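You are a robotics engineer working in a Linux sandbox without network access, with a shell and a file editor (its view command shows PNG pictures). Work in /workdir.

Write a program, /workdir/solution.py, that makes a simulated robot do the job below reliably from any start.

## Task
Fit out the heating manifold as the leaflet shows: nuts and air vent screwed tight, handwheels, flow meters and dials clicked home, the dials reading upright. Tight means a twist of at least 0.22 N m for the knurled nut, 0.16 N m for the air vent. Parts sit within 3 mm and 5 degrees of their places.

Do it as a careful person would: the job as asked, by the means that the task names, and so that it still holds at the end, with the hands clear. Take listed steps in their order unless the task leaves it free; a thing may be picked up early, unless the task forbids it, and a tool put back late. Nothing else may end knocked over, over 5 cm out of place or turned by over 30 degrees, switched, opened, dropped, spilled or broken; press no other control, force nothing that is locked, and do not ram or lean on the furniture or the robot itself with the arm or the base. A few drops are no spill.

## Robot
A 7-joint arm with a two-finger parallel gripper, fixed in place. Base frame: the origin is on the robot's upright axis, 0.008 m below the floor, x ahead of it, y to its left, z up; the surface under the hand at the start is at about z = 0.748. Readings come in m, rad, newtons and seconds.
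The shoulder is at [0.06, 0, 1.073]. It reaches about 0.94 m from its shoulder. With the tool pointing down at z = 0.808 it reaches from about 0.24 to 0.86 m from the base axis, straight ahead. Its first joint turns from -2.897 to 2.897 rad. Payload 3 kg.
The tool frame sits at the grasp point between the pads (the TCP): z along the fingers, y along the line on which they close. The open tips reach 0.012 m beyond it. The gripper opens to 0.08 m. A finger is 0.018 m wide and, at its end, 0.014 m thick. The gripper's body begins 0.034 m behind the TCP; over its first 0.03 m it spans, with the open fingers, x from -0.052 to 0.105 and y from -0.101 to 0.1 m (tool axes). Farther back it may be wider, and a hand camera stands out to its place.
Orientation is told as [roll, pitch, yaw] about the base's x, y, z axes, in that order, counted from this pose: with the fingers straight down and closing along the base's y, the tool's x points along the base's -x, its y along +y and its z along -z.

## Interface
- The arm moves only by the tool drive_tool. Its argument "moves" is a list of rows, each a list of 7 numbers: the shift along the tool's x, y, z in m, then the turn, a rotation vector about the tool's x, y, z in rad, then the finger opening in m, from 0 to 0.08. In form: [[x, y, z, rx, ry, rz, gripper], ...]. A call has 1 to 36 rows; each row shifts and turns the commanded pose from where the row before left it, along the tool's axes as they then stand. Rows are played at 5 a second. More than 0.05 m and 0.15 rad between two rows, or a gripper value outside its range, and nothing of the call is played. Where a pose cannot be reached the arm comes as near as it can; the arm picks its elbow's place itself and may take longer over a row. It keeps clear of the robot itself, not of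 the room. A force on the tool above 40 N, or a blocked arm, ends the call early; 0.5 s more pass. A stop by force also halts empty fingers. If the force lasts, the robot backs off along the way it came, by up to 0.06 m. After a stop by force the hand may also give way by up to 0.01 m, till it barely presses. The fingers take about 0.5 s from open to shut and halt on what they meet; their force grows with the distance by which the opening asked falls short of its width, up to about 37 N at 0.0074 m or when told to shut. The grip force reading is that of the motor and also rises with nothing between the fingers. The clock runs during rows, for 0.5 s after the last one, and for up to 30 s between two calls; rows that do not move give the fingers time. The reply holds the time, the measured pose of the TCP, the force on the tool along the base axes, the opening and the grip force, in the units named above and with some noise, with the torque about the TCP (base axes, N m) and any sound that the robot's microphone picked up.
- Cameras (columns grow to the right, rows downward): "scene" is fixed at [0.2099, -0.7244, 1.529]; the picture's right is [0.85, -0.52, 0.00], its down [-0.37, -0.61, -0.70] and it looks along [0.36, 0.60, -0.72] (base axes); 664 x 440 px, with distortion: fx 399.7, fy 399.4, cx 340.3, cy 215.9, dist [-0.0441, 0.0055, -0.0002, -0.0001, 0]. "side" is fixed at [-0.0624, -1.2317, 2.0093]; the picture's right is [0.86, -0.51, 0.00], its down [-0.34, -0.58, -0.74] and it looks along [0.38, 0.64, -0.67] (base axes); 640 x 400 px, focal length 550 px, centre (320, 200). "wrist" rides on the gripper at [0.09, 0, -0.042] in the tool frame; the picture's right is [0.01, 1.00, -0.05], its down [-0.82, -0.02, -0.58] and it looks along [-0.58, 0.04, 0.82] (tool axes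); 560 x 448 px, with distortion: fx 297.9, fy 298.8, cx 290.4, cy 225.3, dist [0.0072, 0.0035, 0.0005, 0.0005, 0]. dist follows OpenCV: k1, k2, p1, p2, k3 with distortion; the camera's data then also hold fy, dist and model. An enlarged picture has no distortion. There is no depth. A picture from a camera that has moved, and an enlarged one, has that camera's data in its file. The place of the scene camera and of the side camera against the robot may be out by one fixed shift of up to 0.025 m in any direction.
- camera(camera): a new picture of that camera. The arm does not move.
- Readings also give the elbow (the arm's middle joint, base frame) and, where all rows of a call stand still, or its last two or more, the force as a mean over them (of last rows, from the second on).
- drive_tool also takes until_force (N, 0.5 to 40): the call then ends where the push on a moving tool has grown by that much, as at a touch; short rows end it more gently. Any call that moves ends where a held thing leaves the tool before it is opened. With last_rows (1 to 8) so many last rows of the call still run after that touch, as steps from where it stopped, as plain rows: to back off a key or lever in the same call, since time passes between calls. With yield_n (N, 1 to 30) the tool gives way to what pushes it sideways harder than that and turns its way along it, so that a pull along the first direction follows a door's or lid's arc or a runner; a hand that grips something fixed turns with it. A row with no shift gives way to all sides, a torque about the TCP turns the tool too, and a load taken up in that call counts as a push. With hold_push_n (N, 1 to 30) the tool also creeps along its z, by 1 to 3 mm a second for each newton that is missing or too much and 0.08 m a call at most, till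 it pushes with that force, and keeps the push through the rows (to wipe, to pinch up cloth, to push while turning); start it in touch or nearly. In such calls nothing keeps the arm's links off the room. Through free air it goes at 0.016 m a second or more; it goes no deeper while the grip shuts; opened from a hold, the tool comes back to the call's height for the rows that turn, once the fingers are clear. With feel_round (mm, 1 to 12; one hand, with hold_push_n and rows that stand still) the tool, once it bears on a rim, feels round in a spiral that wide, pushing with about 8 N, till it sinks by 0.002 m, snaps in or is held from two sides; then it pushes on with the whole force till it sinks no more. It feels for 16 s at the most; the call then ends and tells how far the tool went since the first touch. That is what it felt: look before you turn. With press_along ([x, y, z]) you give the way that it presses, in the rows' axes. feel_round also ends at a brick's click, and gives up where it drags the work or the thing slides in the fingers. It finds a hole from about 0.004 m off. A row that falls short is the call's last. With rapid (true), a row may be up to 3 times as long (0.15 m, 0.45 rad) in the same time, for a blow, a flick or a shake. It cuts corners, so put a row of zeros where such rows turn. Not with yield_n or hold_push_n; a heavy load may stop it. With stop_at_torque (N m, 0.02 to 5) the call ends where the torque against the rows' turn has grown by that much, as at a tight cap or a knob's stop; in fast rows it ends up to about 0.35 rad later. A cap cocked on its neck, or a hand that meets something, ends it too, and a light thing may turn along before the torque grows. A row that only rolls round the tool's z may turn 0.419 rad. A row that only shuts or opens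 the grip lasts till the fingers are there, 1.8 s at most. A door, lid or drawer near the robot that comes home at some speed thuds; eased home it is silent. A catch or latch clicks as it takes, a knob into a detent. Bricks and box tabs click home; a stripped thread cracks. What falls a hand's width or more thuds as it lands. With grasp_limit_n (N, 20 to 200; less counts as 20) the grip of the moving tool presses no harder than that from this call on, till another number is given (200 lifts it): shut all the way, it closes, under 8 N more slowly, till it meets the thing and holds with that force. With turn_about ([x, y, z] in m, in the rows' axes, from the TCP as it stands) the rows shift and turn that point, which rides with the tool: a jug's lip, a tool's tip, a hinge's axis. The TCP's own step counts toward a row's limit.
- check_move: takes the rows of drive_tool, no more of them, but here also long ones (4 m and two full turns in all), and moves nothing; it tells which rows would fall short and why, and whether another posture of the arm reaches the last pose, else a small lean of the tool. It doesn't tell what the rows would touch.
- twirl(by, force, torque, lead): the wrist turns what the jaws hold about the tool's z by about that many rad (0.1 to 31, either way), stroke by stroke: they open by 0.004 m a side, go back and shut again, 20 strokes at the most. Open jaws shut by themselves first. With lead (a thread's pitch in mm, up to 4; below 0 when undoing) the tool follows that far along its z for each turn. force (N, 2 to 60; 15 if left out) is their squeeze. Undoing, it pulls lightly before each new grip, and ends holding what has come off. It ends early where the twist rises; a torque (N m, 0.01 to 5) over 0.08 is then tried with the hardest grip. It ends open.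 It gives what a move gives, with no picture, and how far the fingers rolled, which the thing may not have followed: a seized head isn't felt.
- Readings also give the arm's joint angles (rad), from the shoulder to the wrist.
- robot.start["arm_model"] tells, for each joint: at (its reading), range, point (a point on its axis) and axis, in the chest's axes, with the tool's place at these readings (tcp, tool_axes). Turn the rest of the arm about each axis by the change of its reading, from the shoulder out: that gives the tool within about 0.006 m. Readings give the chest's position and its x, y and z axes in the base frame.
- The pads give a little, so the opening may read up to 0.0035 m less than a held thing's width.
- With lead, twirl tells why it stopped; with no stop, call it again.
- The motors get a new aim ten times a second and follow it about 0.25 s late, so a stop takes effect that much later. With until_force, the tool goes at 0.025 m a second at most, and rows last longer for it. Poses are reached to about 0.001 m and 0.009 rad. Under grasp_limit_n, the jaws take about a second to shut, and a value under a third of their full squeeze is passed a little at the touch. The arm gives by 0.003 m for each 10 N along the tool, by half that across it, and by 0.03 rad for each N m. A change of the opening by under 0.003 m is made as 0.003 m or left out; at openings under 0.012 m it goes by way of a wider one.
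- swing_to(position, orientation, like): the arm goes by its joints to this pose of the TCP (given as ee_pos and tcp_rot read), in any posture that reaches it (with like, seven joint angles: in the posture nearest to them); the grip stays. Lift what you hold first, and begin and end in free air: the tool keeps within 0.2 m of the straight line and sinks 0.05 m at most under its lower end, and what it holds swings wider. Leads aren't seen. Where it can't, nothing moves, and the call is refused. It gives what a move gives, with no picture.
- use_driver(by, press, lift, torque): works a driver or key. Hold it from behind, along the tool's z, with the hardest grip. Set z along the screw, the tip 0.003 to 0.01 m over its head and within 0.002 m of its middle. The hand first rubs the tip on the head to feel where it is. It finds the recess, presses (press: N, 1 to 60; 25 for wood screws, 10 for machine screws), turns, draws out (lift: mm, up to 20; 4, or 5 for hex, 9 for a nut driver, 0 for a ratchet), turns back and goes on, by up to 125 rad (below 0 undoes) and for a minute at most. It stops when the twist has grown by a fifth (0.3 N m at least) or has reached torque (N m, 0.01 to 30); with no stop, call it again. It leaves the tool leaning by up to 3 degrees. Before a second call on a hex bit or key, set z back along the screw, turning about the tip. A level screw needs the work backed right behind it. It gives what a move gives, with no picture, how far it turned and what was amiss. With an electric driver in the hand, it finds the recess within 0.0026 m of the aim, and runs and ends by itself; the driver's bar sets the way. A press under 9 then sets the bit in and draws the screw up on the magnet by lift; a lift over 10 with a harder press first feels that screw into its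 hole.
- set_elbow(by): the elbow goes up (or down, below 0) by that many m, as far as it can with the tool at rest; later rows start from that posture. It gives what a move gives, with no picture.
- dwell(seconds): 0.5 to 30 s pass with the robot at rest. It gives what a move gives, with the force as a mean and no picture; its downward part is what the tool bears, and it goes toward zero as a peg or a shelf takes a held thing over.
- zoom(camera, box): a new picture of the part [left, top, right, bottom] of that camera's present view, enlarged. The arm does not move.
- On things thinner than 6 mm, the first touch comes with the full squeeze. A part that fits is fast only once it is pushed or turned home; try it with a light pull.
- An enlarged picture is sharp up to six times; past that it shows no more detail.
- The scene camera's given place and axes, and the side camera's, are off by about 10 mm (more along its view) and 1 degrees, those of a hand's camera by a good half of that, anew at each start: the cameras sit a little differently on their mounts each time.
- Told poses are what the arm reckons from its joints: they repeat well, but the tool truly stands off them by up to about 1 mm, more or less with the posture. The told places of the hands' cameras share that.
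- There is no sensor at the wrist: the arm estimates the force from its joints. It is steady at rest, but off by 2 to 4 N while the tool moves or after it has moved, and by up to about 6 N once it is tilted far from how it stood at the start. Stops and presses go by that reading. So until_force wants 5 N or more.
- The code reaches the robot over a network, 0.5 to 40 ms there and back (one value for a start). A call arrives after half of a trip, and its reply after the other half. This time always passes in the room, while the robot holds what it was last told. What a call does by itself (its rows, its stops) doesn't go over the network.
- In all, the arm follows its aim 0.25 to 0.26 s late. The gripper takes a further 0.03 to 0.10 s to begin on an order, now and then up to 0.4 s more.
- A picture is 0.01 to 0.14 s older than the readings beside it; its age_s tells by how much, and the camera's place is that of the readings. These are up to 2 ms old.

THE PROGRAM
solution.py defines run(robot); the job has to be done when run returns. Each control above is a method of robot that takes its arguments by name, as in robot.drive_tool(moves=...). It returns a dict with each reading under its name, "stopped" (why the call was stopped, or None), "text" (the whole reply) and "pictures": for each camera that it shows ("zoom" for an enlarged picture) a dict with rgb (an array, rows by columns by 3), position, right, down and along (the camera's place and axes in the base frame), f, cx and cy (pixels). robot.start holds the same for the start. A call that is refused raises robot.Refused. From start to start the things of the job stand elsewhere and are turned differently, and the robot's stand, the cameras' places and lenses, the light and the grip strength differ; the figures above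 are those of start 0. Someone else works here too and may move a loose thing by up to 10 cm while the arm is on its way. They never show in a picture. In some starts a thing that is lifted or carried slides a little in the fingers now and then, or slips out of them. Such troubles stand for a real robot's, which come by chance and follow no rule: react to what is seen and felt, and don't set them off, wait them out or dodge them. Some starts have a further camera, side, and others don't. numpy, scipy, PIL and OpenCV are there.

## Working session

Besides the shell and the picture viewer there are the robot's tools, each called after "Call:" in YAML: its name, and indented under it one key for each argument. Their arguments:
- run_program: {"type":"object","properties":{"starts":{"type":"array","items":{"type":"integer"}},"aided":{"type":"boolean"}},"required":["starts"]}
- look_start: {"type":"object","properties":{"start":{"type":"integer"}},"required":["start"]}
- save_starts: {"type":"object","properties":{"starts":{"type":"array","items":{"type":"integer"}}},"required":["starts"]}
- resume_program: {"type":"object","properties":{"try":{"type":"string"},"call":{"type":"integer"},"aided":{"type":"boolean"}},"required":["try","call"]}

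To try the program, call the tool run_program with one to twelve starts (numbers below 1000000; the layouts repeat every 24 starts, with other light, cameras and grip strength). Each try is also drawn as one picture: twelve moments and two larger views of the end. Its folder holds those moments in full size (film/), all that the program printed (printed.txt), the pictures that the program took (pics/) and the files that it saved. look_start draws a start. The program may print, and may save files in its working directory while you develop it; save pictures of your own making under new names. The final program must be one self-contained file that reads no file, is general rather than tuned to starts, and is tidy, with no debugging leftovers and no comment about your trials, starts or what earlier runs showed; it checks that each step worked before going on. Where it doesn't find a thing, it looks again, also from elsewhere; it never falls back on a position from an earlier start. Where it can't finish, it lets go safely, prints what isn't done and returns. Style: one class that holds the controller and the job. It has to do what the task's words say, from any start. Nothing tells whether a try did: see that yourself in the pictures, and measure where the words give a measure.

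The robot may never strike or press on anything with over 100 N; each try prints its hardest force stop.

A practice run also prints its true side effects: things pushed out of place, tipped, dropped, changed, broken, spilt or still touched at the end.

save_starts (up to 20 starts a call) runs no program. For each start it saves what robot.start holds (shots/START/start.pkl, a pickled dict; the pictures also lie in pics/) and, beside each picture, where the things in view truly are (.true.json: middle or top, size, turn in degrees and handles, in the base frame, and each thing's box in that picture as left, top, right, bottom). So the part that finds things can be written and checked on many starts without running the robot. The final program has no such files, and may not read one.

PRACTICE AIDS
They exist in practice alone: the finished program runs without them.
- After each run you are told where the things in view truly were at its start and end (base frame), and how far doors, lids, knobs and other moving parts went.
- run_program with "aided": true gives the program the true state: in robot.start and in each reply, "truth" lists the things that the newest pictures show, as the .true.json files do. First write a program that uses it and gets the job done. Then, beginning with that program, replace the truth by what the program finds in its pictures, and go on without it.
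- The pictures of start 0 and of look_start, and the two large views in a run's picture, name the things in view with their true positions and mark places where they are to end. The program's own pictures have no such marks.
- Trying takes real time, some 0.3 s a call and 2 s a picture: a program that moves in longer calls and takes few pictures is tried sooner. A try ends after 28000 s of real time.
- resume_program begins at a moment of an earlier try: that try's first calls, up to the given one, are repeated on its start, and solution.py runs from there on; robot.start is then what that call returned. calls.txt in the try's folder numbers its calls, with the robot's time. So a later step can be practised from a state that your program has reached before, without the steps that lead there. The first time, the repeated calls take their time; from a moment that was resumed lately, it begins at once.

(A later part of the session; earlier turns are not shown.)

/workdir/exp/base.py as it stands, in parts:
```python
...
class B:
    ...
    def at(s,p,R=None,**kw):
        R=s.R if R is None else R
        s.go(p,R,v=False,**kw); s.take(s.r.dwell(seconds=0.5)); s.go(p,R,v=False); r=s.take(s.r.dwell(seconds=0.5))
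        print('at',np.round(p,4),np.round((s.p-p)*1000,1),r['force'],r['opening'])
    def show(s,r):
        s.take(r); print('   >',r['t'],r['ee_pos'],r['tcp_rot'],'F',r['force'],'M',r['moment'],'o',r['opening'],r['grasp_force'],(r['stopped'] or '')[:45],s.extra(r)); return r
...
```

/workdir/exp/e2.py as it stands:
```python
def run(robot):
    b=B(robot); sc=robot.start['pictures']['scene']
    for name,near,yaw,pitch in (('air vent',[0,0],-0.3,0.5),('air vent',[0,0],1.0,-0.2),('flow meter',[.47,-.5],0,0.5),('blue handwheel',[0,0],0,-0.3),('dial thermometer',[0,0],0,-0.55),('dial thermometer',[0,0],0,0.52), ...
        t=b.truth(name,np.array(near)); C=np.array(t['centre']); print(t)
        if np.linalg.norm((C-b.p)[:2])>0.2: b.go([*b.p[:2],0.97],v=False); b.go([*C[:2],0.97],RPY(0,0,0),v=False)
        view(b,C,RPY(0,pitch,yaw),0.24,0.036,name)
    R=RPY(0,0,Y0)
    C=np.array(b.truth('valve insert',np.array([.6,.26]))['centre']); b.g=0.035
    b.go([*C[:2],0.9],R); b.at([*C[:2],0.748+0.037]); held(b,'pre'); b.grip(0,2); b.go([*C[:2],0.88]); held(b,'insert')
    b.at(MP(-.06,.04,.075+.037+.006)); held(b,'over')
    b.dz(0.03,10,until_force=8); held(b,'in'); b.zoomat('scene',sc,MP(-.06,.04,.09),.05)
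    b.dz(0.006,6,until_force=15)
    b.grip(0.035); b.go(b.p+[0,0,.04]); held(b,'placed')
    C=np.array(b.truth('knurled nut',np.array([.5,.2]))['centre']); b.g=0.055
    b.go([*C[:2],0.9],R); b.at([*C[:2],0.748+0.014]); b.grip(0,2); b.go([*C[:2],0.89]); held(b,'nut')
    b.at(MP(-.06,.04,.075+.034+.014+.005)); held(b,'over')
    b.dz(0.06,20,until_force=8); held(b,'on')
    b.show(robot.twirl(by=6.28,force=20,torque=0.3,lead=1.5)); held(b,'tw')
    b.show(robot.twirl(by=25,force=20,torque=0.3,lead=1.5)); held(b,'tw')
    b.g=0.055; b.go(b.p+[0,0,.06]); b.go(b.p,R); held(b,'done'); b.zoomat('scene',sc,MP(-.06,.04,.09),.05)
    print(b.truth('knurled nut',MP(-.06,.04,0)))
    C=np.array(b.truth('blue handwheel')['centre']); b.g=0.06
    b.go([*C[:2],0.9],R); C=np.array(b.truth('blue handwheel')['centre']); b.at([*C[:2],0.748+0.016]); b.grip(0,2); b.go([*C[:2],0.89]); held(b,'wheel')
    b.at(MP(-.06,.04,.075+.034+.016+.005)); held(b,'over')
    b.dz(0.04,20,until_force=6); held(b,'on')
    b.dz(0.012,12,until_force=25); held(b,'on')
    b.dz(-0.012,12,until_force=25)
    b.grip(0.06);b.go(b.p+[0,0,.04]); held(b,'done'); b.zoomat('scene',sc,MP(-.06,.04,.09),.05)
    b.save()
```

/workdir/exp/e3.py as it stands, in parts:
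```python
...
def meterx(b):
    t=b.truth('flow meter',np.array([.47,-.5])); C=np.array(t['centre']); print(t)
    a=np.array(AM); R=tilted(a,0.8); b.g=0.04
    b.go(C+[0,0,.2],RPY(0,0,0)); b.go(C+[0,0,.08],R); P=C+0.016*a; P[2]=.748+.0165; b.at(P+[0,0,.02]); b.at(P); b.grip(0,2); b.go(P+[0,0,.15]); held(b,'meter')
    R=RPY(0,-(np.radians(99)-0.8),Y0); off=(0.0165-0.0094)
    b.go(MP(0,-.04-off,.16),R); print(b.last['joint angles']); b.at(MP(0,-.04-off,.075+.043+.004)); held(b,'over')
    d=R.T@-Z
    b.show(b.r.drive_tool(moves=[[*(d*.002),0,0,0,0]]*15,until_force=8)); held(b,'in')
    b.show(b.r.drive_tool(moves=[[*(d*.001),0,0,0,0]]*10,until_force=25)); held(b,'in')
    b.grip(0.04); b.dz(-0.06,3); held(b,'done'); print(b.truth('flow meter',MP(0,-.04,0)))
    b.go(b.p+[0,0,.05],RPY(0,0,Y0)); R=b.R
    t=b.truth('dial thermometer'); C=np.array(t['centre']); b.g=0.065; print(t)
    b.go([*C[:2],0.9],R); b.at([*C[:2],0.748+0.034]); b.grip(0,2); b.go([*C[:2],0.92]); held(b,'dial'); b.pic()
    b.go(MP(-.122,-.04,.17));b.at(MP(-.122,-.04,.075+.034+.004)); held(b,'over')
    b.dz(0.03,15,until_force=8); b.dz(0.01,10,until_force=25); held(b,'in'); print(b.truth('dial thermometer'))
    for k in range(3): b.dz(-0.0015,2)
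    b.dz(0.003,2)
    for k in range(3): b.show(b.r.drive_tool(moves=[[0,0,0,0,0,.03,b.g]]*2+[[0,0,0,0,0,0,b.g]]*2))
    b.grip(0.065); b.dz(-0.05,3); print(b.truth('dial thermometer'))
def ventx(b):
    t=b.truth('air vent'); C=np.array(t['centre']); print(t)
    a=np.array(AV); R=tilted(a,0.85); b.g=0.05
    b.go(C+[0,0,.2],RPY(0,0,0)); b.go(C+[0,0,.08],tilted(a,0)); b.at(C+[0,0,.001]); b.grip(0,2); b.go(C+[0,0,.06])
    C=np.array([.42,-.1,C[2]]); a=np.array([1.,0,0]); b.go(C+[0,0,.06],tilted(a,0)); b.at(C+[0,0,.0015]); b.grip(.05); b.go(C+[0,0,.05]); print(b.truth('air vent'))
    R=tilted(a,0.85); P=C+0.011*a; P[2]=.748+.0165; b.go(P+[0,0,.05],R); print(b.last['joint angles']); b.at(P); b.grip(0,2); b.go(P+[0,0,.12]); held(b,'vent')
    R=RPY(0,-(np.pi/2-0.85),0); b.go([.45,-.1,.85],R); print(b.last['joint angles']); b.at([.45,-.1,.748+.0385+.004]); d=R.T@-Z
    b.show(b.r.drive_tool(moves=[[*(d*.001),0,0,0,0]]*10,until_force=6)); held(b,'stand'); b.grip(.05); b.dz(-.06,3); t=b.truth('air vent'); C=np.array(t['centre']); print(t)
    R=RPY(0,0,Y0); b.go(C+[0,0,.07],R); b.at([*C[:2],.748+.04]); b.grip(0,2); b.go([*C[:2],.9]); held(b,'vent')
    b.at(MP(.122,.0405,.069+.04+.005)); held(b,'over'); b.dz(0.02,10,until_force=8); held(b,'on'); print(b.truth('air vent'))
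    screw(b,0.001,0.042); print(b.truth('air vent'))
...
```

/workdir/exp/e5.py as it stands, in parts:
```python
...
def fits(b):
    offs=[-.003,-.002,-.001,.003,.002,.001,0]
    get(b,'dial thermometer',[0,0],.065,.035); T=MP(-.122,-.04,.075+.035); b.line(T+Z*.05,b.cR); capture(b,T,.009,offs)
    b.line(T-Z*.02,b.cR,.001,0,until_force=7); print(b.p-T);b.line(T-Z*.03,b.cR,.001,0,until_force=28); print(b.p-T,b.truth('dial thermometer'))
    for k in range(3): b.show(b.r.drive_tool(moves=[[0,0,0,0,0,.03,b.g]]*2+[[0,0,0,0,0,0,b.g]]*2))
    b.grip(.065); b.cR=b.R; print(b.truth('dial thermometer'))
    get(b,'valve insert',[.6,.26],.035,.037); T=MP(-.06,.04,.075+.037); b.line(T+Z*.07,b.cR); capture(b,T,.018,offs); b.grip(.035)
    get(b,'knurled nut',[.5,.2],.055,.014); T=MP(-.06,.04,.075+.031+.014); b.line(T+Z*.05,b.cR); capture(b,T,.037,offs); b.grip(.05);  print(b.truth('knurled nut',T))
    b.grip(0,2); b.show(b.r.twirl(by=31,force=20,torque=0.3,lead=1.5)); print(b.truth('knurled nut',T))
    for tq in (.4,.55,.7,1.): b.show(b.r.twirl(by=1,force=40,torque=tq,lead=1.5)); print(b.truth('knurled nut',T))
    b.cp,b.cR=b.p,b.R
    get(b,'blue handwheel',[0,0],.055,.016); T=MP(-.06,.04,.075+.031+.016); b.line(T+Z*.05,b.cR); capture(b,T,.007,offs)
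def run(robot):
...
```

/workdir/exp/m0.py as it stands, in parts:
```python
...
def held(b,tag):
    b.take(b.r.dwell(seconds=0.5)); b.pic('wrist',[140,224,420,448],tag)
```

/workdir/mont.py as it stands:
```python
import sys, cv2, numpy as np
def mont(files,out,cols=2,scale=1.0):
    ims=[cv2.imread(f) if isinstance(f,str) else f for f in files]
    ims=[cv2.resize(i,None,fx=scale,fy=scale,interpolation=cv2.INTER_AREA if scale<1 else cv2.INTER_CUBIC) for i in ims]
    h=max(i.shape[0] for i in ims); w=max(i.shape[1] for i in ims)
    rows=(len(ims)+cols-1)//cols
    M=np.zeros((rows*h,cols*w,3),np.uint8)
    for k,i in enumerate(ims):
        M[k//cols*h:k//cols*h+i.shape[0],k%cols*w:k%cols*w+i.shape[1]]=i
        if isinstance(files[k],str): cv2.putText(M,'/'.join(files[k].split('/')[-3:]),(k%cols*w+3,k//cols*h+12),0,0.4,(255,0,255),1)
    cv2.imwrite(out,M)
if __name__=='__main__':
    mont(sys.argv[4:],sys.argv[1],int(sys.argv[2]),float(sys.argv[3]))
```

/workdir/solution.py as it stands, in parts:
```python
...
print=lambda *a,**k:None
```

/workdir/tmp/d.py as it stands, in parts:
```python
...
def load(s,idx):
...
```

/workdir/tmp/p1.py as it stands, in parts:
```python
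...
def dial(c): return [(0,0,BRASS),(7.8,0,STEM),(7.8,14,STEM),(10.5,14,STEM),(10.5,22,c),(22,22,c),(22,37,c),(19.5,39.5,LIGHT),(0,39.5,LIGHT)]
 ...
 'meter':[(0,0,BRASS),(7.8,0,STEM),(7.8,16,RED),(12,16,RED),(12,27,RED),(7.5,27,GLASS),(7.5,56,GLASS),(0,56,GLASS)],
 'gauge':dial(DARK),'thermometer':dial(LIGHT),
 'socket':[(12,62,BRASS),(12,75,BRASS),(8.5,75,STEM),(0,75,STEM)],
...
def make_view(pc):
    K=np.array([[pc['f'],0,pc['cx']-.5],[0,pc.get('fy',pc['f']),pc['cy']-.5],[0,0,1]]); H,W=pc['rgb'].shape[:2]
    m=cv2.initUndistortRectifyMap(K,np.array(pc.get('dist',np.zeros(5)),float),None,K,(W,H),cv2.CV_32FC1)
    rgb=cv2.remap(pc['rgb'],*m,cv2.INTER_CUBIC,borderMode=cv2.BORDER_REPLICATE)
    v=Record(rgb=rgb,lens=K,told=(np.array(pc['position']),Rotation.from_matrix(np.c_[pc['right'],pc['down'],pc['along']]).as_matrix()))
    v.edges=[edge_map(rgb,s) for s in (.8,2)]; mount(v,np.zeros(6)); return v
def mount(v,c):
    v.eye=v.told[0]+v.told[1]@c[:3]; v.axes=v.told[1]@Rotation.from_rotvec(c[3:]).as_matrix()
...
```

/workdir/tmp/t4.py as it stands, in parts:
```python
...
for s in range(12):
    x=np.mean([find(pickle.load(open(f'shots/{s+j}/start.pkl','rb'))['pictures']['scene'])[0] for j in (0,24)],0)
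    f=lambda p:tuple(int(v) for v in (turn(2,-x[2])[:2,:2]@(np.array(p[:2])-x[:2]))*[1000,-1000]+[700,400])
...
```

View /workdir/tmp/a.png

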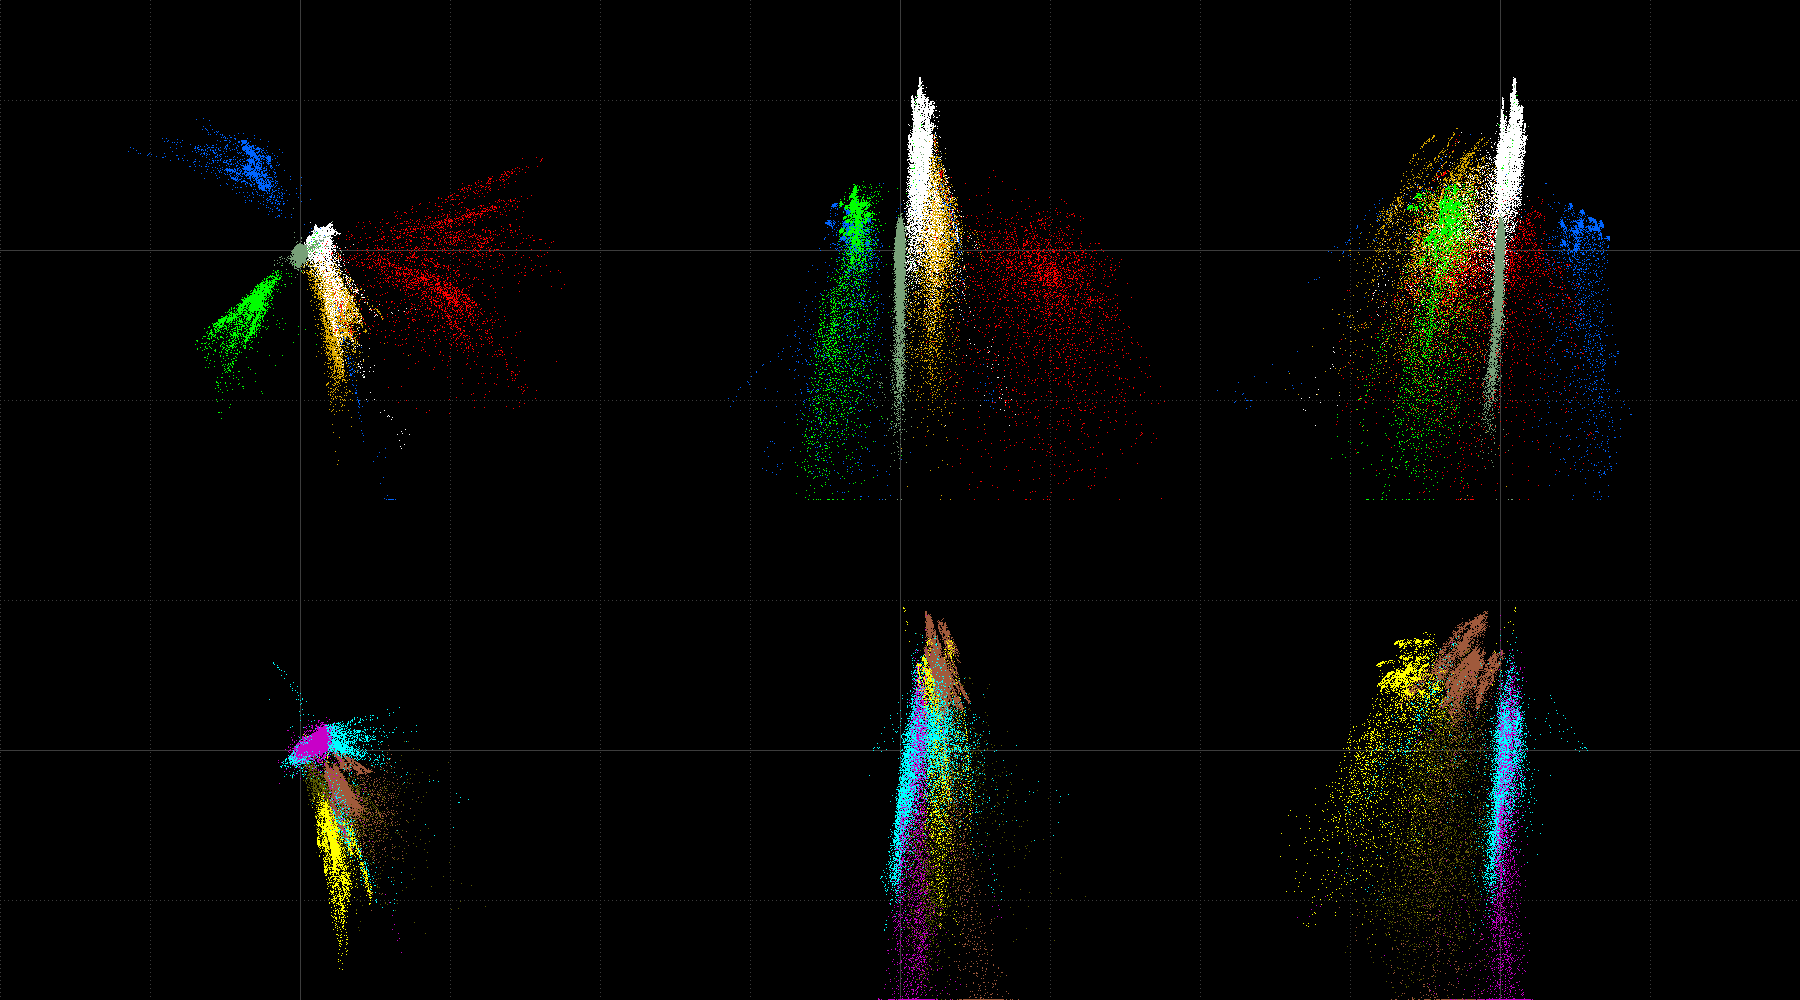

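View /workdir/tmp/b.png

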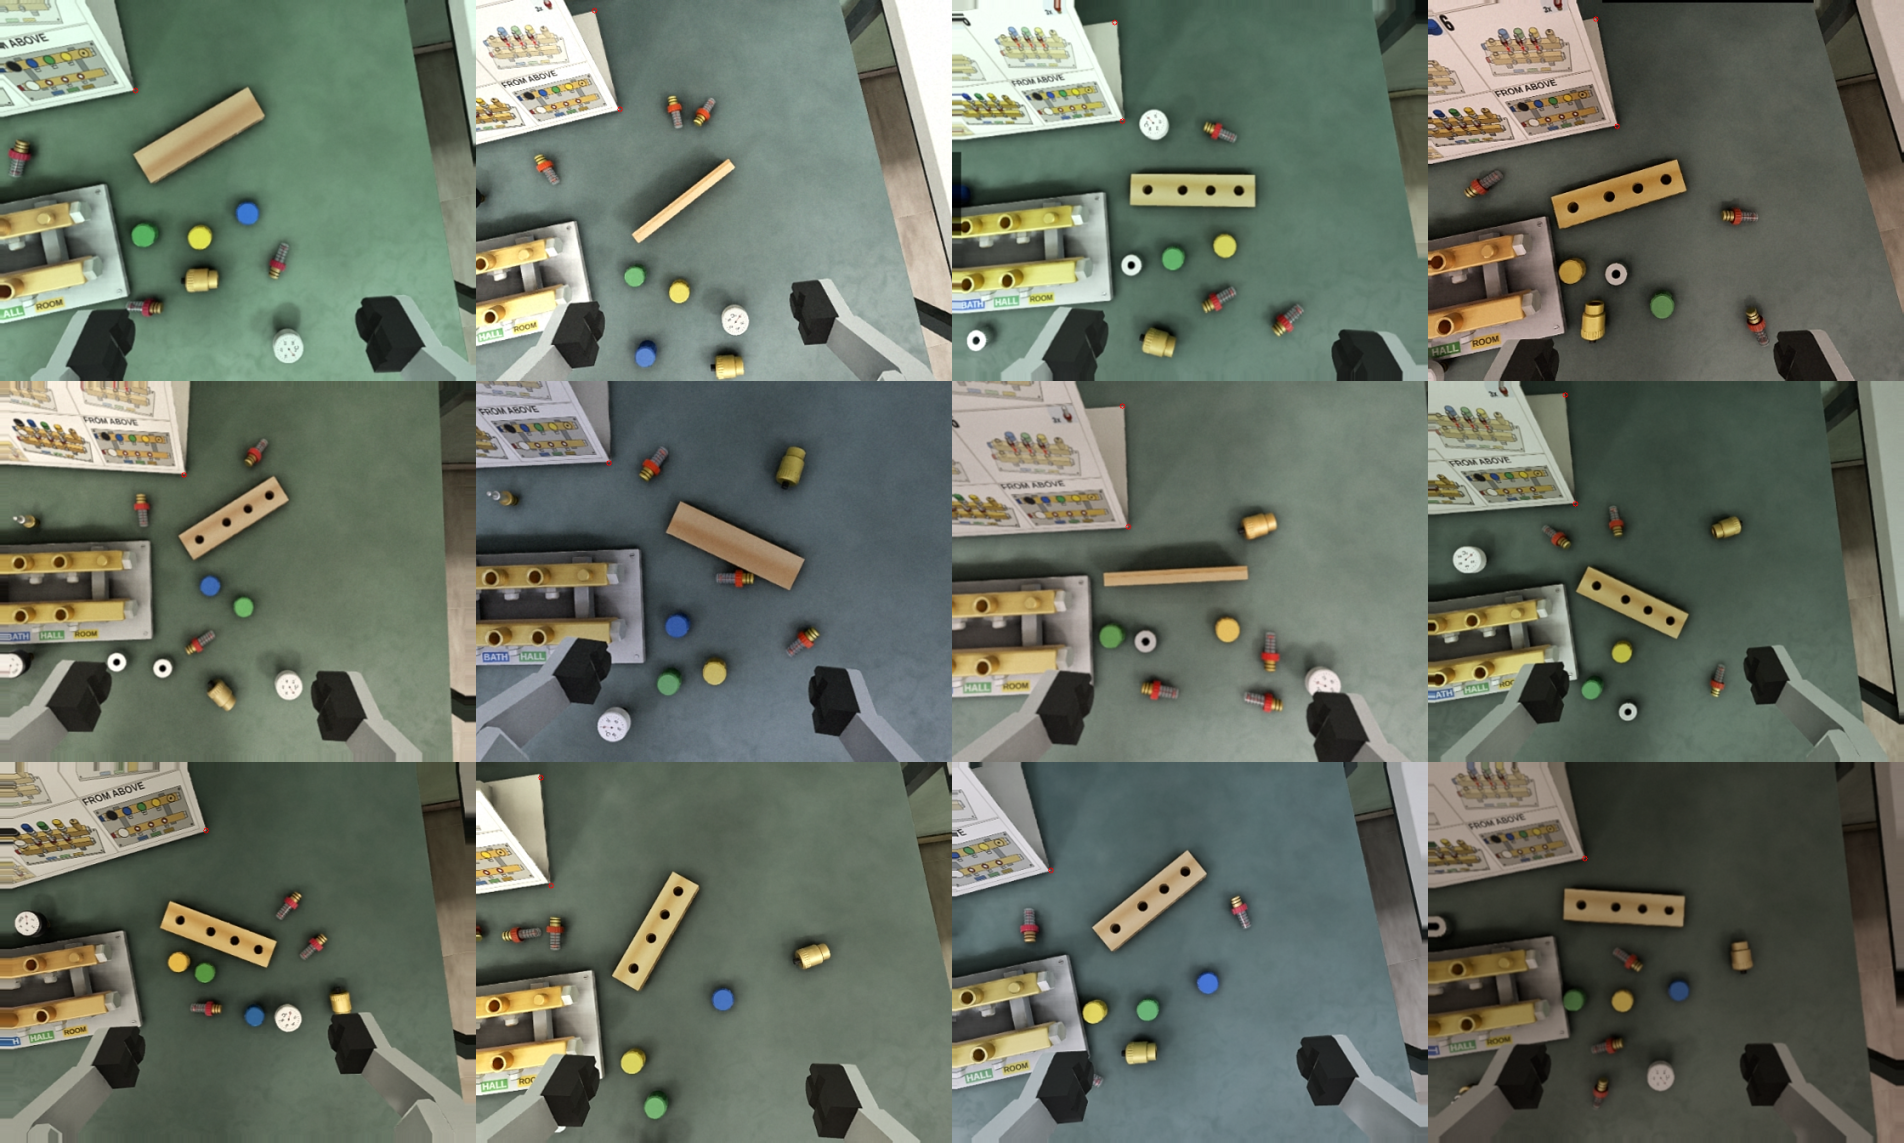

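```bash
cd /workdir && cat > src/a_head.py <<'E'
"""Fits out the heating manifold with a seven-joint arm, its gripper and its wrist camera.

The manifold serves as the target against which the wrist camera is calibrated. Loose parts are
found by matching their shapes to colours and edges, and grips are planned over a height map of
the bench. A part that cannot be taken the right way round is set down and taken again.

Shapes are given in millimetres at nominal size; places are in metres in the base frame.
"""
import functools
import itertools
from types import SimpleNamespace as Record

import cv2
import numpy as np
from scipy.optimize import least_squares
from scipy.spatial.transform import Rotation

MM = 0.001
X, Y, Z = np.eye(3)
DOWN = np.diag([-1.0, 1.0, -1.0])

# The arm: joint ranges and the links from shoulder to elbow, wrist and tool.
JOINT_RANGE = np.array([[-2.86, 2.86], [-1.72, 1.72], [-2.86, 2.86], [0.11, 3.03],
                        [-2.86, 2.86], [-0.57, 3.12], [-3.64, 2.07]])
SHOULDER = np.array([0.06, 0, 1.073])
UPPER_ARM = np.array([0.0825, 0, 0.316])
FOREARM = np.array([-0.0825, 0, 0.384])
WRIST_TO_TOOL = np.array([-0.088, 0, 0.207])
FINGERTIP = 0.012
WIDE_OPEN = 0.08

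# Boxes are (x0, x1, y0, y1, z0, z1). A finger's y counts outward from its pad.
FINGER = [(-9, 9, 0, 14, -6, 12), (-10, 10, 2, 21, -14, -6), (-10, 10, 4, 26, -34, -14)]
HAND = [(-19, 19, -101, 101, -60, -34), (-25, 25, -104, 104, -85, -60),
        (-32, 32, -104, 104, -126, -85), (-52, -30, -16, 16, -83, -47),
        (76, 96, -15, 15, -70, -41), (96, 110, -15, 15, -70, -52), (30, 80, -8, 8, -95, -60),
        (-45, 45, -50, 90, -200, -110)]

# The manifold: x runs along the bars, y away from the labels, z up from the bench.
FRONT, REAR = -40, 40
CIRCUITS = (-60, 0, 60)
DIAL_X, VENT_X, LABEL_Y, RIM = -122, 122, -86, 75
SOCKETS = np.array([(x, y, 0.0) for y in (REAR, FRONT) for x in (DIAL_X, *CIRCUITS)])
MANIFOLD = ([(-176, 176, -100, 76, 0, 8), (114, 130, 32, 48, 61, 71)]
            + [(x - 10, x + 10, -62, 62, 8, 31) for x in (-90, 90)]
            + [(-166, 156, y - 15, y + 15, 31, 61) for y in (FRONT, REAR)]
            + [(x - 12, x + 12, y - 12, y + 12, 61, RIM) for x, y, _ in SOCKETS]
            + [(x - 9, x + 9, y - 33, y - 15, 37, 55) for x in CIRCUITS for y in (FRONT, REAR)])

# Materials: mean and spread of (brightness, redness, blueness), as logarithms against the bench.
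BENCH, SHADOW, BRASS, STEM, WOOD, LIGHT, GREY, DARK, RED, BLUE, GREEN, YELLOW = range(12)
MATERIALS = np.float32([
    [(0.00, 0.00, 0.00), (0.12, 0.022, 0.028)], [(-0.40, -0.01, -0.02), (0.35, 0.026, 0.035)],
    [(0.20, 0.25, -0.38), (0.42, 0.09, 0.18)], [(-0.35, 0.23, -0.36), (0.60, 0.11, 0.22)],
    [(0.35, 0.27, -0.23), (0.45, 0.08, 0.13)], [(0.60, 0.13, 0.05), (0.32, 0.06, 0.08)],
    [(-0.05, 0.13, 0.03), (0.35, 0.11, 0.07)], [(-1.10, 0.11, 0.03), (0.55, 0.07, 0.08)],
    [(-0.25, 0.95, -0.16), (0.42, 0.28, 0.32)], [(-0.10, -0.32, 0.55), (0.55, 0.14, 0.16)],
    [(-0.10, -0.32, -0.37), (0.55, 0.11, 0.15)], [(0.30, 0.23, -0.65), (0.45, 0.09, 0.18)]])
WHEEL_COLOURS = {'blue handwheel': BLUE, 'green handwheel': GREEN, 'yellow handwheel': YELLOW}

# Flat faces are (corner, first side, second side, material); the first one is the best seen.
MANIFOLD_FACES = [((-176, -100, 8), (352, 0, 0), (0, 30, 0), LIGHT),
                  ((-176, -130, 0), (352, 0, 0), (0, 25, 0), BENCH),
                  ((-144, -55, 61), (288, 0, 0), (0, 30, 0), BRASS),
                  ((-144, 25, 61), (288, 0, 0), (0, 30, 0), BRASS)]
LEAFLET_FACES = [((-210, -96, 2), (420, 0, 0), (0, 190, 263), LIGHT),
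                 ((-210, -96, 0), (420, 0, 0), (0, 193, 0), LIGHT)]
BLOCK_FACES = [[((-100, -w / 2, h), (200, 0, 0), (0, w, 0), WOOD),
                ((-100, -w / 2, 0), (200, 0, 0), (0, 0, h), WOOD),
                ((-100, w / 2, 0), (0, 0, h), (200, 0, 0), WOOD),
                ((100, -w / 2, 0), (0, w, 0), (0, 0, h), WOOD),
                ((-100, -w / 2, 0), (0, 0, h), (0, w, 0), WOOD)] for w, h in ((50, 18), (18, 50))]

# Round things, from the foot up: (radius, height, material of the stretch that follows).
PROFILES = {
    'socket': [(0, 63, BRASS), (12, 63, BRASS), (12, 75.2, BRASS), (8.2, 74.5, STEM),
               (0, 74.5, STEM)],
    'stud': [(0, 63, BRASS), (8, 63, BRASS), (8, 70.5, BRASS), (0, 70.5, BRASS)],
    'valve insert': [(0, 0, BRASS), (7.8, 0, STEM), (7.8, 15, BRASS), (10.5, 15, BRASS),
                     (10.5, 19, BRASS), (6, 19, LIGHT), (6, 35, LIGHT), (3, 35, LIGHT),
                     (3, 46, LIGHT), (0, 46, LIGHT)],
    'knurled nut': [(0, 13, DARK), (6.8, 13, GREY), (12.5, 13, GREY), (12.5, 0, LIGHT),
                    (16, 0, GREY), (16, 15, LIGHT), (6.8, 15, DARK), (0, 15, DARK)],
    'air vent': [(0, 0, STEM), (9, 0, BRASS), (13, 0, BRASS), (13, 12.5, BRASS),
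                 (16, 14.5, BRASS), (16, 46, BRASS), (13, 48, BRASS), (5, 48, DARK),
                 (5, 55.5, DARK), (0, 55.5, DARK)],
    'flow meter': [(0, 0, BRASS), (7.8, 0, STEM), (7.8, 16, RED), (12, 16, RED), (12, 27, RED),
                   (7.5, 27, GREY), (7.5, 56, GREY), (0, 56, GREY)],
    **{name: [(0, 0, DARK), (4, 0, paint), (17, 0, paint), (17, 19, paint), (15, 22, paint),
              (0, 22, paint)] for name, paint in WHEEL_COLOURS.items()},
    **{name: [(0, 0, BRASS), (7.8, 0, STEM), (7.8, 14, STEM), (10.5, 14, STEM), (10.5, 22, case),
              (22, 22, case), (22, 37, case), (19.5, 39.5, LIGHT), (0, 39.5, LIGHT)]
       for name, case in (('pressure gauge', DARK), ('thermometer', LIGHT))}}
DIALS = ('pressure gauge', 'thermometer')
NEEDLE_FROM_UP = np.radians(125)

# rests: tilts in degrees in which a part can lie, the likeliest first.
# holds: (radius, lower end, upper end) of a band to grip, and the height of the tool on it.
# meet, entered, home: the foot's height where it meets its seat, is surely in it, and ends.
KINDS = {
    'valve insert': Record(rests=(0, 80, 105), holds=[(6, 19, 35, 35.5)],
                           seat='socket', meet=RIM, entered=65, home=60, fixing='loose'),
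    'knurled nut': Record(rests=(0, 90, 180), holds=[(16, 0, 15, 8), (16, 0, 15, 20)],
                          seat=None, meet=106, entered=74, home=68, fixing='thread', twist=0.32),
    'air vent': Record(rests=(90, 0), holds=[(16, 15, 46, 40), (16, 15, 46, 28)],
                       seat='stud', meet=70.5, entered=68, home=60, fixing='thread', twist=0.26),
    'flow meter': Record(rests=(99, 0), holds=[(7.5, 27, 56, 44), (7.5, 27, 56, 53),
                                               (12, 16, 27, 22)],
                         seat='socket', meet=RIM, entered=69, home=59, fixing='click'),
    **{name: Record(rests=(0, 90, 180), holds=[(17, 0, 19, 12), (17, 0, 19, 22)], seat=None,
                    meet=106, entered=103, home=96, fixing='click') for name in WHEEL_COLOURS},
    **{name: Record(rests=(0, 58, 90, 180), holds=[(22, 22, 37, 34)], seat='socket',
                    meet=RIM, entered=69, home=61, fixing='click') for name in DIALS}}

# The height map: cell size, half its width, and the margins by which obstacles are grown.
CELL, MAP_REACH = 0.0015, 0.75
MARGINS = (0, 0.0015, 0.0045, 0.009, 0.018)
TRAVEL_HEIGHT = 0.155


def unit(vector):
    return vector / np.maximum(np.linalg.norm(vector, axis=-1, keepdims=True), 1e-9)


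def heading(vector):
    return np.arctan2(vector[1], vector[0])


def turn(axis, angle):
    """Rotation matrices about the x, y or z axis (0, 1, 2) for any array of angles."""
    angle = np.asarray(angle, float)
    i, j = (axis + 1) % 3, (axis + 2) % 3
    matrix = np.zeros(angle.shape + (3, 3))
    matrix[..., axis, axis] = 1
    matrix[..., i, i] = matrix[..., j, j] = np.cos(angle)
    matrix[..., j, i], matrix[..., i, j] = np.sin(angle), -np.sin(angle)
    return matrix


def rotation(vector):
    return Rotation.from_rotvec(vector).as_matrix()


def rotated(points, matrices):
    return points @ np.swapaxes(matrices, -1, -2)


def box_corners(box, margin=0):
    return np.array(list(itertools.product(*(np.reshape(box, (3, 2)) + [-margin, margin]))))


def box_points(boxes, spacing):
    """Points on the surfaces of boxes."""
    points = []
    for box in boxes:
        ends = np.reshape(box, (3, 2))
        ticks = [np.linspace(a, b, int(np.ceil((b - a) / spacing)) + 1) for a, b in ends]
        for axis in range(3):
            grid = np.meshgrid(*ticks[:axis], ends[axis], *ticks[axis + 1:])
            points.append(np.stack(grid, -1).reshape(-1, 3))
    return np.unique(np.concatenate(points), axis=0)


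def search(score, guess, span, count, rounds=7):
    """The best parameters within guess +- span and their score, by ever closer sampling."""
    random = np.random.default_rng(0)
    best, span = np.array([guess], float), np.array(span, float)
    for index in range(rounds):
        size = max(count // 4, 50) if index else count
        trials = best[random.integers(len(best), size=size)]
        trials = np.r_[best, trials + random.uniform(-1, 1, trials.shape) * span]
        scores = np.concatenate([score(trials[i:i + 500]) for i in range(0, len(trials), 500)])
        best = trials[np.argsort(-scores)[:max(3, size // 60)]]
        span = span * (0.55 if index else 0.28)
    return best[0], scores.max()


def forward(joints):
    """The tool's place and axes, the elbow and the wrist for one posture or many."""
    q = np.asarray(joints, float).T
    upper = turn(2, q[0]) @ turn(1, q[1]) @ turn(2, q[2])
    fore = upper @ turn(1, q[3])
    hand = fore @ turn(2, q[4]) @ turn(1, q[5])
    elbow = SHOULDER + upper @ UPPER_ARM
    wrist = elbow + fore @ FOREARM
    return wrist + hand @ WRIST_TO_TOOL, hand @ turn(2, q[6]), elbow, wrist


def inverse(position, axes):
    """Postures that reach a tool pose, solved in closed form for a fan of last-joint angles."""
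    reach = axes.T @ (position - SHOULDER)
    fan = np.array([0.05, 0.1, 0.2, 0.35, 0.5, 0.7, 0.95, 1.25])
    fan = np.r_[0, fan, -fan, np.pi / 2]
    q7 = np.tile(np.r_[fan, fan + np.pi] - heading(reach), 2)
    span = turn(2, q7) @ reach - WRIST_TO_TOOL
    upper, fore = np.linalg.norm(UPPER_ARM), np.linalg.norm(FOREARM)
    with np.errstate(invalid='ignore'):
        q4 = (np.arccos(((span ** 2).sum(1) - upper ** 2 - fore ** 2) / (2 * upper * fore))
              + np.arccos(unit(UPPER_ARM) @ unit(FOREARM)))
        arm = turn(1, -q4) @ UPPER_ARM + FOREARM
        sine = -span[:, 1] / arm[:, 0]
        cosine = np.repeat([1, -1], len(q7) // 2) * np.sqrt(1 - sine ** 2)
    q5 = np.arctan2(sine, cosine)
    q6 = np.arctan2(arm[:, 0] * cosine, arm[:, 2]) - np.arctan2(span[:, 0], span[:, 2])
    ball = axes @ turn(2, -q7) @ turn(1, -q6) @ turn(2, -q5) @ turn(1, -q4)
    postures = np.concatenate([
        np.c_[np.arctan2(sign * ball[:, 1, 2], sign * ball[:, 0, 2]),
              sign * np.arccos(np.clip(ball[:, 2, 2], -1, 1)),
              np.arctan2(sign * ball[:, 2, 1], -sign * ball[:, 2, 0]), q4, q5, q6, q7]
        for sign in (1, -1)])
    low, high = JOINT_RANGE.T
    postures = (postures - low) % (2 * np.pi) + low
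    return postures[((postures > low + 0.08) & (postures < high - 0.08)).all(1)]


def middle_of(kind):
    """The height of a round part's centre of volume above its foot."""
    radius, height, _ = np.array(PROFILES[kind]).T
    slices = np.diff(height) * (radius[1:] + radius[:-1]) ** 2
    return slices @ (height[1:] + height[:-1]) / 2 / slices.sum()


@functools.cache
def skin(kind):
    """Points spiralling over a round part, their normals scaled by area, and their materials."""
    radius, height, material = np.array(PROFILES[kind]).T
    ends = np.r_[0, np.cumsum(np.hypot(np.diff(radius), np.diff(height)))]
    way = np.arange(0.01, ends[-1], 0.02)
    stretch, r = np.searchsorted(ends, way) - 1, np.interp(way, ends, radius)[:, None]
    outward = turn(2, np.arange(len(way)) * np.pi * (3 - 5 ** 0.5))[:, :, 0]
    normals = unit(outward * np.diff(height)[stretch, None] - Z * np.diff(radius)[stretch, None])
    points = outward * r + Z * np.interp(way, ends, height)[:, None]
    return points, normals * r * 2 * np.pi * 0.02, material[stretch].astype(int)


def visible(kind, points, eye):
    """Which points of a round part are not hidden from the eye by the part itself."""
    section = np.zeros((400, 150), np.uint8)
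    cv2.fillPoly(section, [np.int32(np.array(PROFILES[kind])[:, :2] * 5 + [0, 5])], 1)
    rays = points[:, None] + unit(eye - points)[:, None] * np.arange(1.5, 50, 1.5)[:, None]
    rows = np.clip(rays[..., 2] * 5 + 5, 0, 399).astype(int)
    columns = np.minimum(np.hypot(rays[..., 0], rays[..., 1]) * 5 + 2, 149).astype(int)
    return ~section[rows, columns].any(1)


@functools.cache
def patches(kind):
    """Points, materials and seen areas of a round part, for every ten degrees off its axis."""
    points, normals, materials = skin(kind)
    sights = []
    for direction in turn(1, np.radians(np.arange(0, 181, 10)))[:, :, 2]:
        area = np.cumsum(np.maximum(normals @ direction, 0))
        picked = np.searchsorted(area, (np.arange(120) + 0.5) / 120 * area[-1])
        seen = visible(kind, points[picked], 300 * direction)
        sights.append((points[picked], materials[picked], seen * area[-1] / 120))
    return [np.array(column) for column in zip(*sights)]


def facing(foot, axis, eye):
    """A round part's frame with z along its axis and x towards the eye."""
    side = unit(np.cross(axis, eye - foot))
    return np.stack(np.broadcast_arrays(np.cross(side, axis), side, axis), -1)


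def project(view, points):
    local = (points - view.eye) @ (view.axes @ view.lens.T)
    return local[..., :2] / np.maximum(local[..., 2:], MM)


def unproject(view, pixels, height):
    """Where the rays through pixels meet a level plane."""
    rays = np.insert(pixels, 2, 1, -1) @ np.linalg.inv(view.axes @ view.lens.T)
    return view.eye + rays * (height - view.eye[2]) / np.minimum(rays[..., 2:], -0.01)


def in_picture(view, points):
    pixels = project(view, points)
    return ((pixels > 5) & (pixels < np.array(view.rgb.shape[1::-1]) - 5)).all(-1)


def sample(view, image, points):
    """An image's values at a two-dimensional array of points in space."""
    return cv2.remap(image, np.float32(project(view, points)), None, cv2.INTER_LINEAR)


def odds_at(view, points, materials):
    pixels = np.clip(project(view, points) + 0.5, 0, np.array(view.rgb.shape[1::-1]) - 1)
    return view.odds[pixels[..., 1].astype(int), pixels[..., 0].astype(int), materials]


def silhouette(view, solids):
    """The pixels covered by convex solids, each given by points that span it."""
    mask = np.zeros(view.rgb.shape[:2], np.uint8)
    for points in solids:
        depth = (points - view.eye) @ view.axes[:, 2] - 0.005
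        cuts = [(points[i] * depth[j] - points[j] * depth[i]) / (depth[j] - depth[i])
                for i in np.flatnonzero(depth < 0) for j in np.flatnonzero(depth > 0)]
        if (depth > 0).any():
            pixels = project(view, np.vstack([points[depth > 0], *cuts]))
            cv2.fillConvexPoly(mask, cv2.convexHull(np.int32(pixels + 0.5)), 1)
    return mask > 0


def edge_map(rgb, blur):
    """The colour gradient's structure tensor, evened out for local contrast and grain."""
    image = cv2.GaussianBlur(np.log(np.float32(rgb) + 40), (0, 0), blur)
    dx, dy = (cv2.Scharr(image, -1, order, 1 - order, scale=1 / 32) for order in (1, 0))
    tensor = np.dstack([(dx * dx).sum(2), (dx * dy).sum(2), (dy * dy).sum(2)])
    energy = tensor[..., 0] + tensor[..., 2]
    around = cv2.GaussianBlur(energy, (0, 0), 3 * blur) + 8 * np.median(energy) + 1e-5
    return tensor / around[..., None]


def edge_match(view, points, tangents):
    """A function that tells how well slightly moved copies of these edges lie on seen ones."""
    along = unit(project(view, points + tangents * MM) - project(view, points))
    across = np.c_[along[:, 1] ** 2, -2 * along[:, 0] * along[:, 1], along[:, 0] ** 2]
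    across *= in_picture(view, points)[:, None]
    count = max(across.any(1).sum(), len(points) / 4)

    def match(copies, coarse=False):
        tensor = sample(view, view.edges[coarse], copies)
        return np.sqrt(np.maximum((tensor * across).sum(-1), 0)).sum(-1) / count
    return match


def against_bench(rgb, bench):
    """Brightness, redness and blueness of each pixel against the bench's own colour there."""
    tone = np.log(cv2.GaussianBlur(np.float32(rgb), (0, 0), 0.8) + 8)
    tone = tone @ np.float32([[1 / 3, 1, 0], [1 / 3, -1, -1], [1 / 3, 0, 1]])
    y, x = np.float32(np.indices(bench.shape)) / 300 - 1
    basis = np.dstack([x ** i * y ** j for i in range(3) for j in range(3 - i)])
    step = bench.sum() // 5000 + 1
    terms, tones = basis[bench][::step], tone[bench][::step]
    trials = tones[::len(tones) // 60 + 1]
    votes = (np.linalg.norm((tones - trials[:, None]) / [4, 1, 1], axis=2) < 0.05).sum(1)
    usual, shading = trials[votes.argmax()], np.zeros((6, 3), np.float32)
    for _ in range(4):
        alike = np.linalg.norm((tones - usual - terms @ shading) / [4, 1, 1], axis=1) < 0.07
        normal = terms[alike].T @ terms[alike] + 5 * np.eye(6, dtype=np.float32)
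        shading = np.linalg.solve(normal, terms[alike].T @ (tones[alike] - usual))
    return tone - usual - basis @ shading


E
cat > src/b_arm.py <<'E'
class ManifoldFitter:
    """The controller and the job. A step that does not work raises RuntimeError."""

    def __init__(self, robot):
        self.robot = robot
        self.finger_points = box_points(FINGER, 4.6) * MM
        self.hand_points = box_points(HAND, 10) * MM
        self.mount = np.zeros(6)                    # error of the wrist camera's told pose
        self.origin = np.array([0, 0, 0.748])       # the manifold's foot, at bench height
        self.frame, self.scale = np.eye(3), MM      # its axes; metres per nominal millimetre
        self.fixtures, self.blocks = [], []         # convex solids on the bench
        self.parts, self.fitted, self.seats = [], [], {}
        self.heights, self.spots = None, []
        self.held, self.jaws, self.sounds = None, WIDE_OPEN, ''
        self.read(robot.start)

    # ---- Moving the arm

    def read(self, reply):
        """Takes in the readings of a reply and notices when the held part has gone."""
        self.position = np.array(reply['ee_pos'], float)
        self.axes = Rotation.from_euler('xyz', reply['tcp_rot']).as_matrix() @ DOWN
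        self.joints = np.array(reply['joint angles'], float)
        self.opening = reply['opening']
        self.sounds += str(reply.get('heard', ''))
        if self.held and self.opening < 0.003:
            kind, self.held = self.held.kind, None
            raise RuntimeError(f'the {kind} slipped out of the fingers')
        return reply

    def move(self, position, axes=None, speed=0.15, rest=1, **options):
        """Drives the tool along a straight line; tells whether it was stopped on the way."""
        shift = self.axes.T @ (position - self.position)
        change = np.eye(3) if axes is None else self.axes.T @ axes
        twist = Rotation.from_matrix(change).as_rotvec()
        count = max(np.linalg.norm(shift) / (0.2 * speed), np.linalg.norm(twist) / 0.12)
        count = int(np.clip(np.ceil(count), 1, 36 - rest))
        rows, shifted, turned = [], np.zeros(3), np.zeros(3)
        for share in np.arange(1, count + 1) / count:
            # Rows are played to four decimals, so each makes up for the rounding before it.
            step = np.round(rotation(turned).T @ (shift * share - shifted), 4)
            spin = np.round(twist * share - turned, 4)
            shifted, turned = shifted + rotation(turned) @ step, turned + spin
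            rows.append([*step.tolist(), *spin.tolist(), self.jaws])
        rows += [[0] * 6 + [self.jaws]] * rest
        return bool(self.read(self.robot.drive_tool(moves=rows, **options))['stopped'])

    def go(self, position, axes=None, speed=0.15, within=0.003):
        """Moves through free air and corrects until the tool reads as being there."""
        for _ in range(3):
            if self.move(position, axes, speed):
                raise RuntimeError('the arm was stopped on its way')
            if np.linalg.norm(position - self.position) < within:
                return
        if np.linalg.norm(position - self.position) > within + 0.003:
            raise RuntimeError('the arm fell short of a pose')

    def feel_down(self, position, force=8, speed=0.012):
        """Moves gently until something is touched; tells whether it was."""
        return self.move(position, speed=speed, rest=0, until_force=force)

    def set_jaws(self, opening):
        self.jaws = float(np.clip(opening, 0, WIDE_OPEN))
        self.read(self.robot.drive_tool(moves=[[0] * 6 + [self.jaws]] * 2))

    def overhead(self, position, axes):
        """The place above a pose from which the hand and its load pass over everything."""
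        hang = max(0.04, -(self.hand_points @ axes[2]).min())
        return np.r_[position[:2], max(position[2], self.origin[2] + TRAVEL_HEIGHT + hang)]

    def rise(self):
        target = self.overhead(self.position, self.axes)
        if target[2] > self.position[2] + 0.005:
            self.go(target, speed=0.12, within=0.02)

    def swing(self, posture):
        """Goes to a posture by the joints, by way of drawn-in postures if the way is not free."""
        def drawn_in(share):
            joints = self.joints + (posture - self.joints) * share
            return np.array([heading(forward(joints)[0]), -0.1, 0, 2.3, 0, 0.9, joints[6]])

        for shares in ((), (0.5,), (0,), (1,), (0, 1)):
            route = [self.joints, *map(drawn_in, shares), posture]
            if all(itertools.starmap(self.way_is_free, zip(route, route[1:]))):
                break
        for joints in route[1:]:
            position, axes = forward(joints)[:2]
            angles = Rotation.from_matrix(axes @ DOWN).as_euler('xyz')
            reply = self.robot.swing_to(position=position.tolist(), orientation=angles.tolist(),
                                        like=joints.tolist())
            if self.read(reply)['stopped']:
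                raise RuntimeError('the arm was stopped in a swing')

    def way_is_free(self, start, end):
        places, axes = forward(np.linspace(start, end, 30))[:2]
        stray = np.linalg.norm(places - np.linspace(places[0], places[-1], 30), axis=1).max()
        if stray > 0.17 or places[:, 2].min() < min(places[0, 2], places[-1, 2]) - 0.03:
            return False
        points = np.r_[self.hand_points, box_points([(-40, 40, -55, 55, 0, 45)], 20) * MM]
        swept = (rotated(points, axes) + places[:, None]).reshape(-1, 3)
        return self.room(swept) == len(MARGINS)

    def visit(self, position, yaw, pitch=0.0):
        """Swings to a viewpoint, turned as near to the yaw as the arm can, and looks."""
        for change in (0, 0.3, -0.3, 0.7, -0.7, 1.3, -1.3):
            axes = turn(2, yaw + change) @ turn(1, pitch) @ DOWN
            reach = self.reach(position, axes, from_above=False)
            if reach:
                self.swing(reach.posture)
                self.set_jaws(self.jaws if self.held else WIDE_OPEN)
                break
        return self.look()

E
cat > src/c_see.py <<'E'
    # ---- Pictures

    def look(self):
        return self.view_of(self.robot.camera(camera='wrist')['pictures']['wrist'])

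    def view_of(self, picture):
        """A picture freed of distortion, with its camera's pose and its edges."""
        lens = np.array([[picture['f'], 0, picture['cx'] - 0.5],
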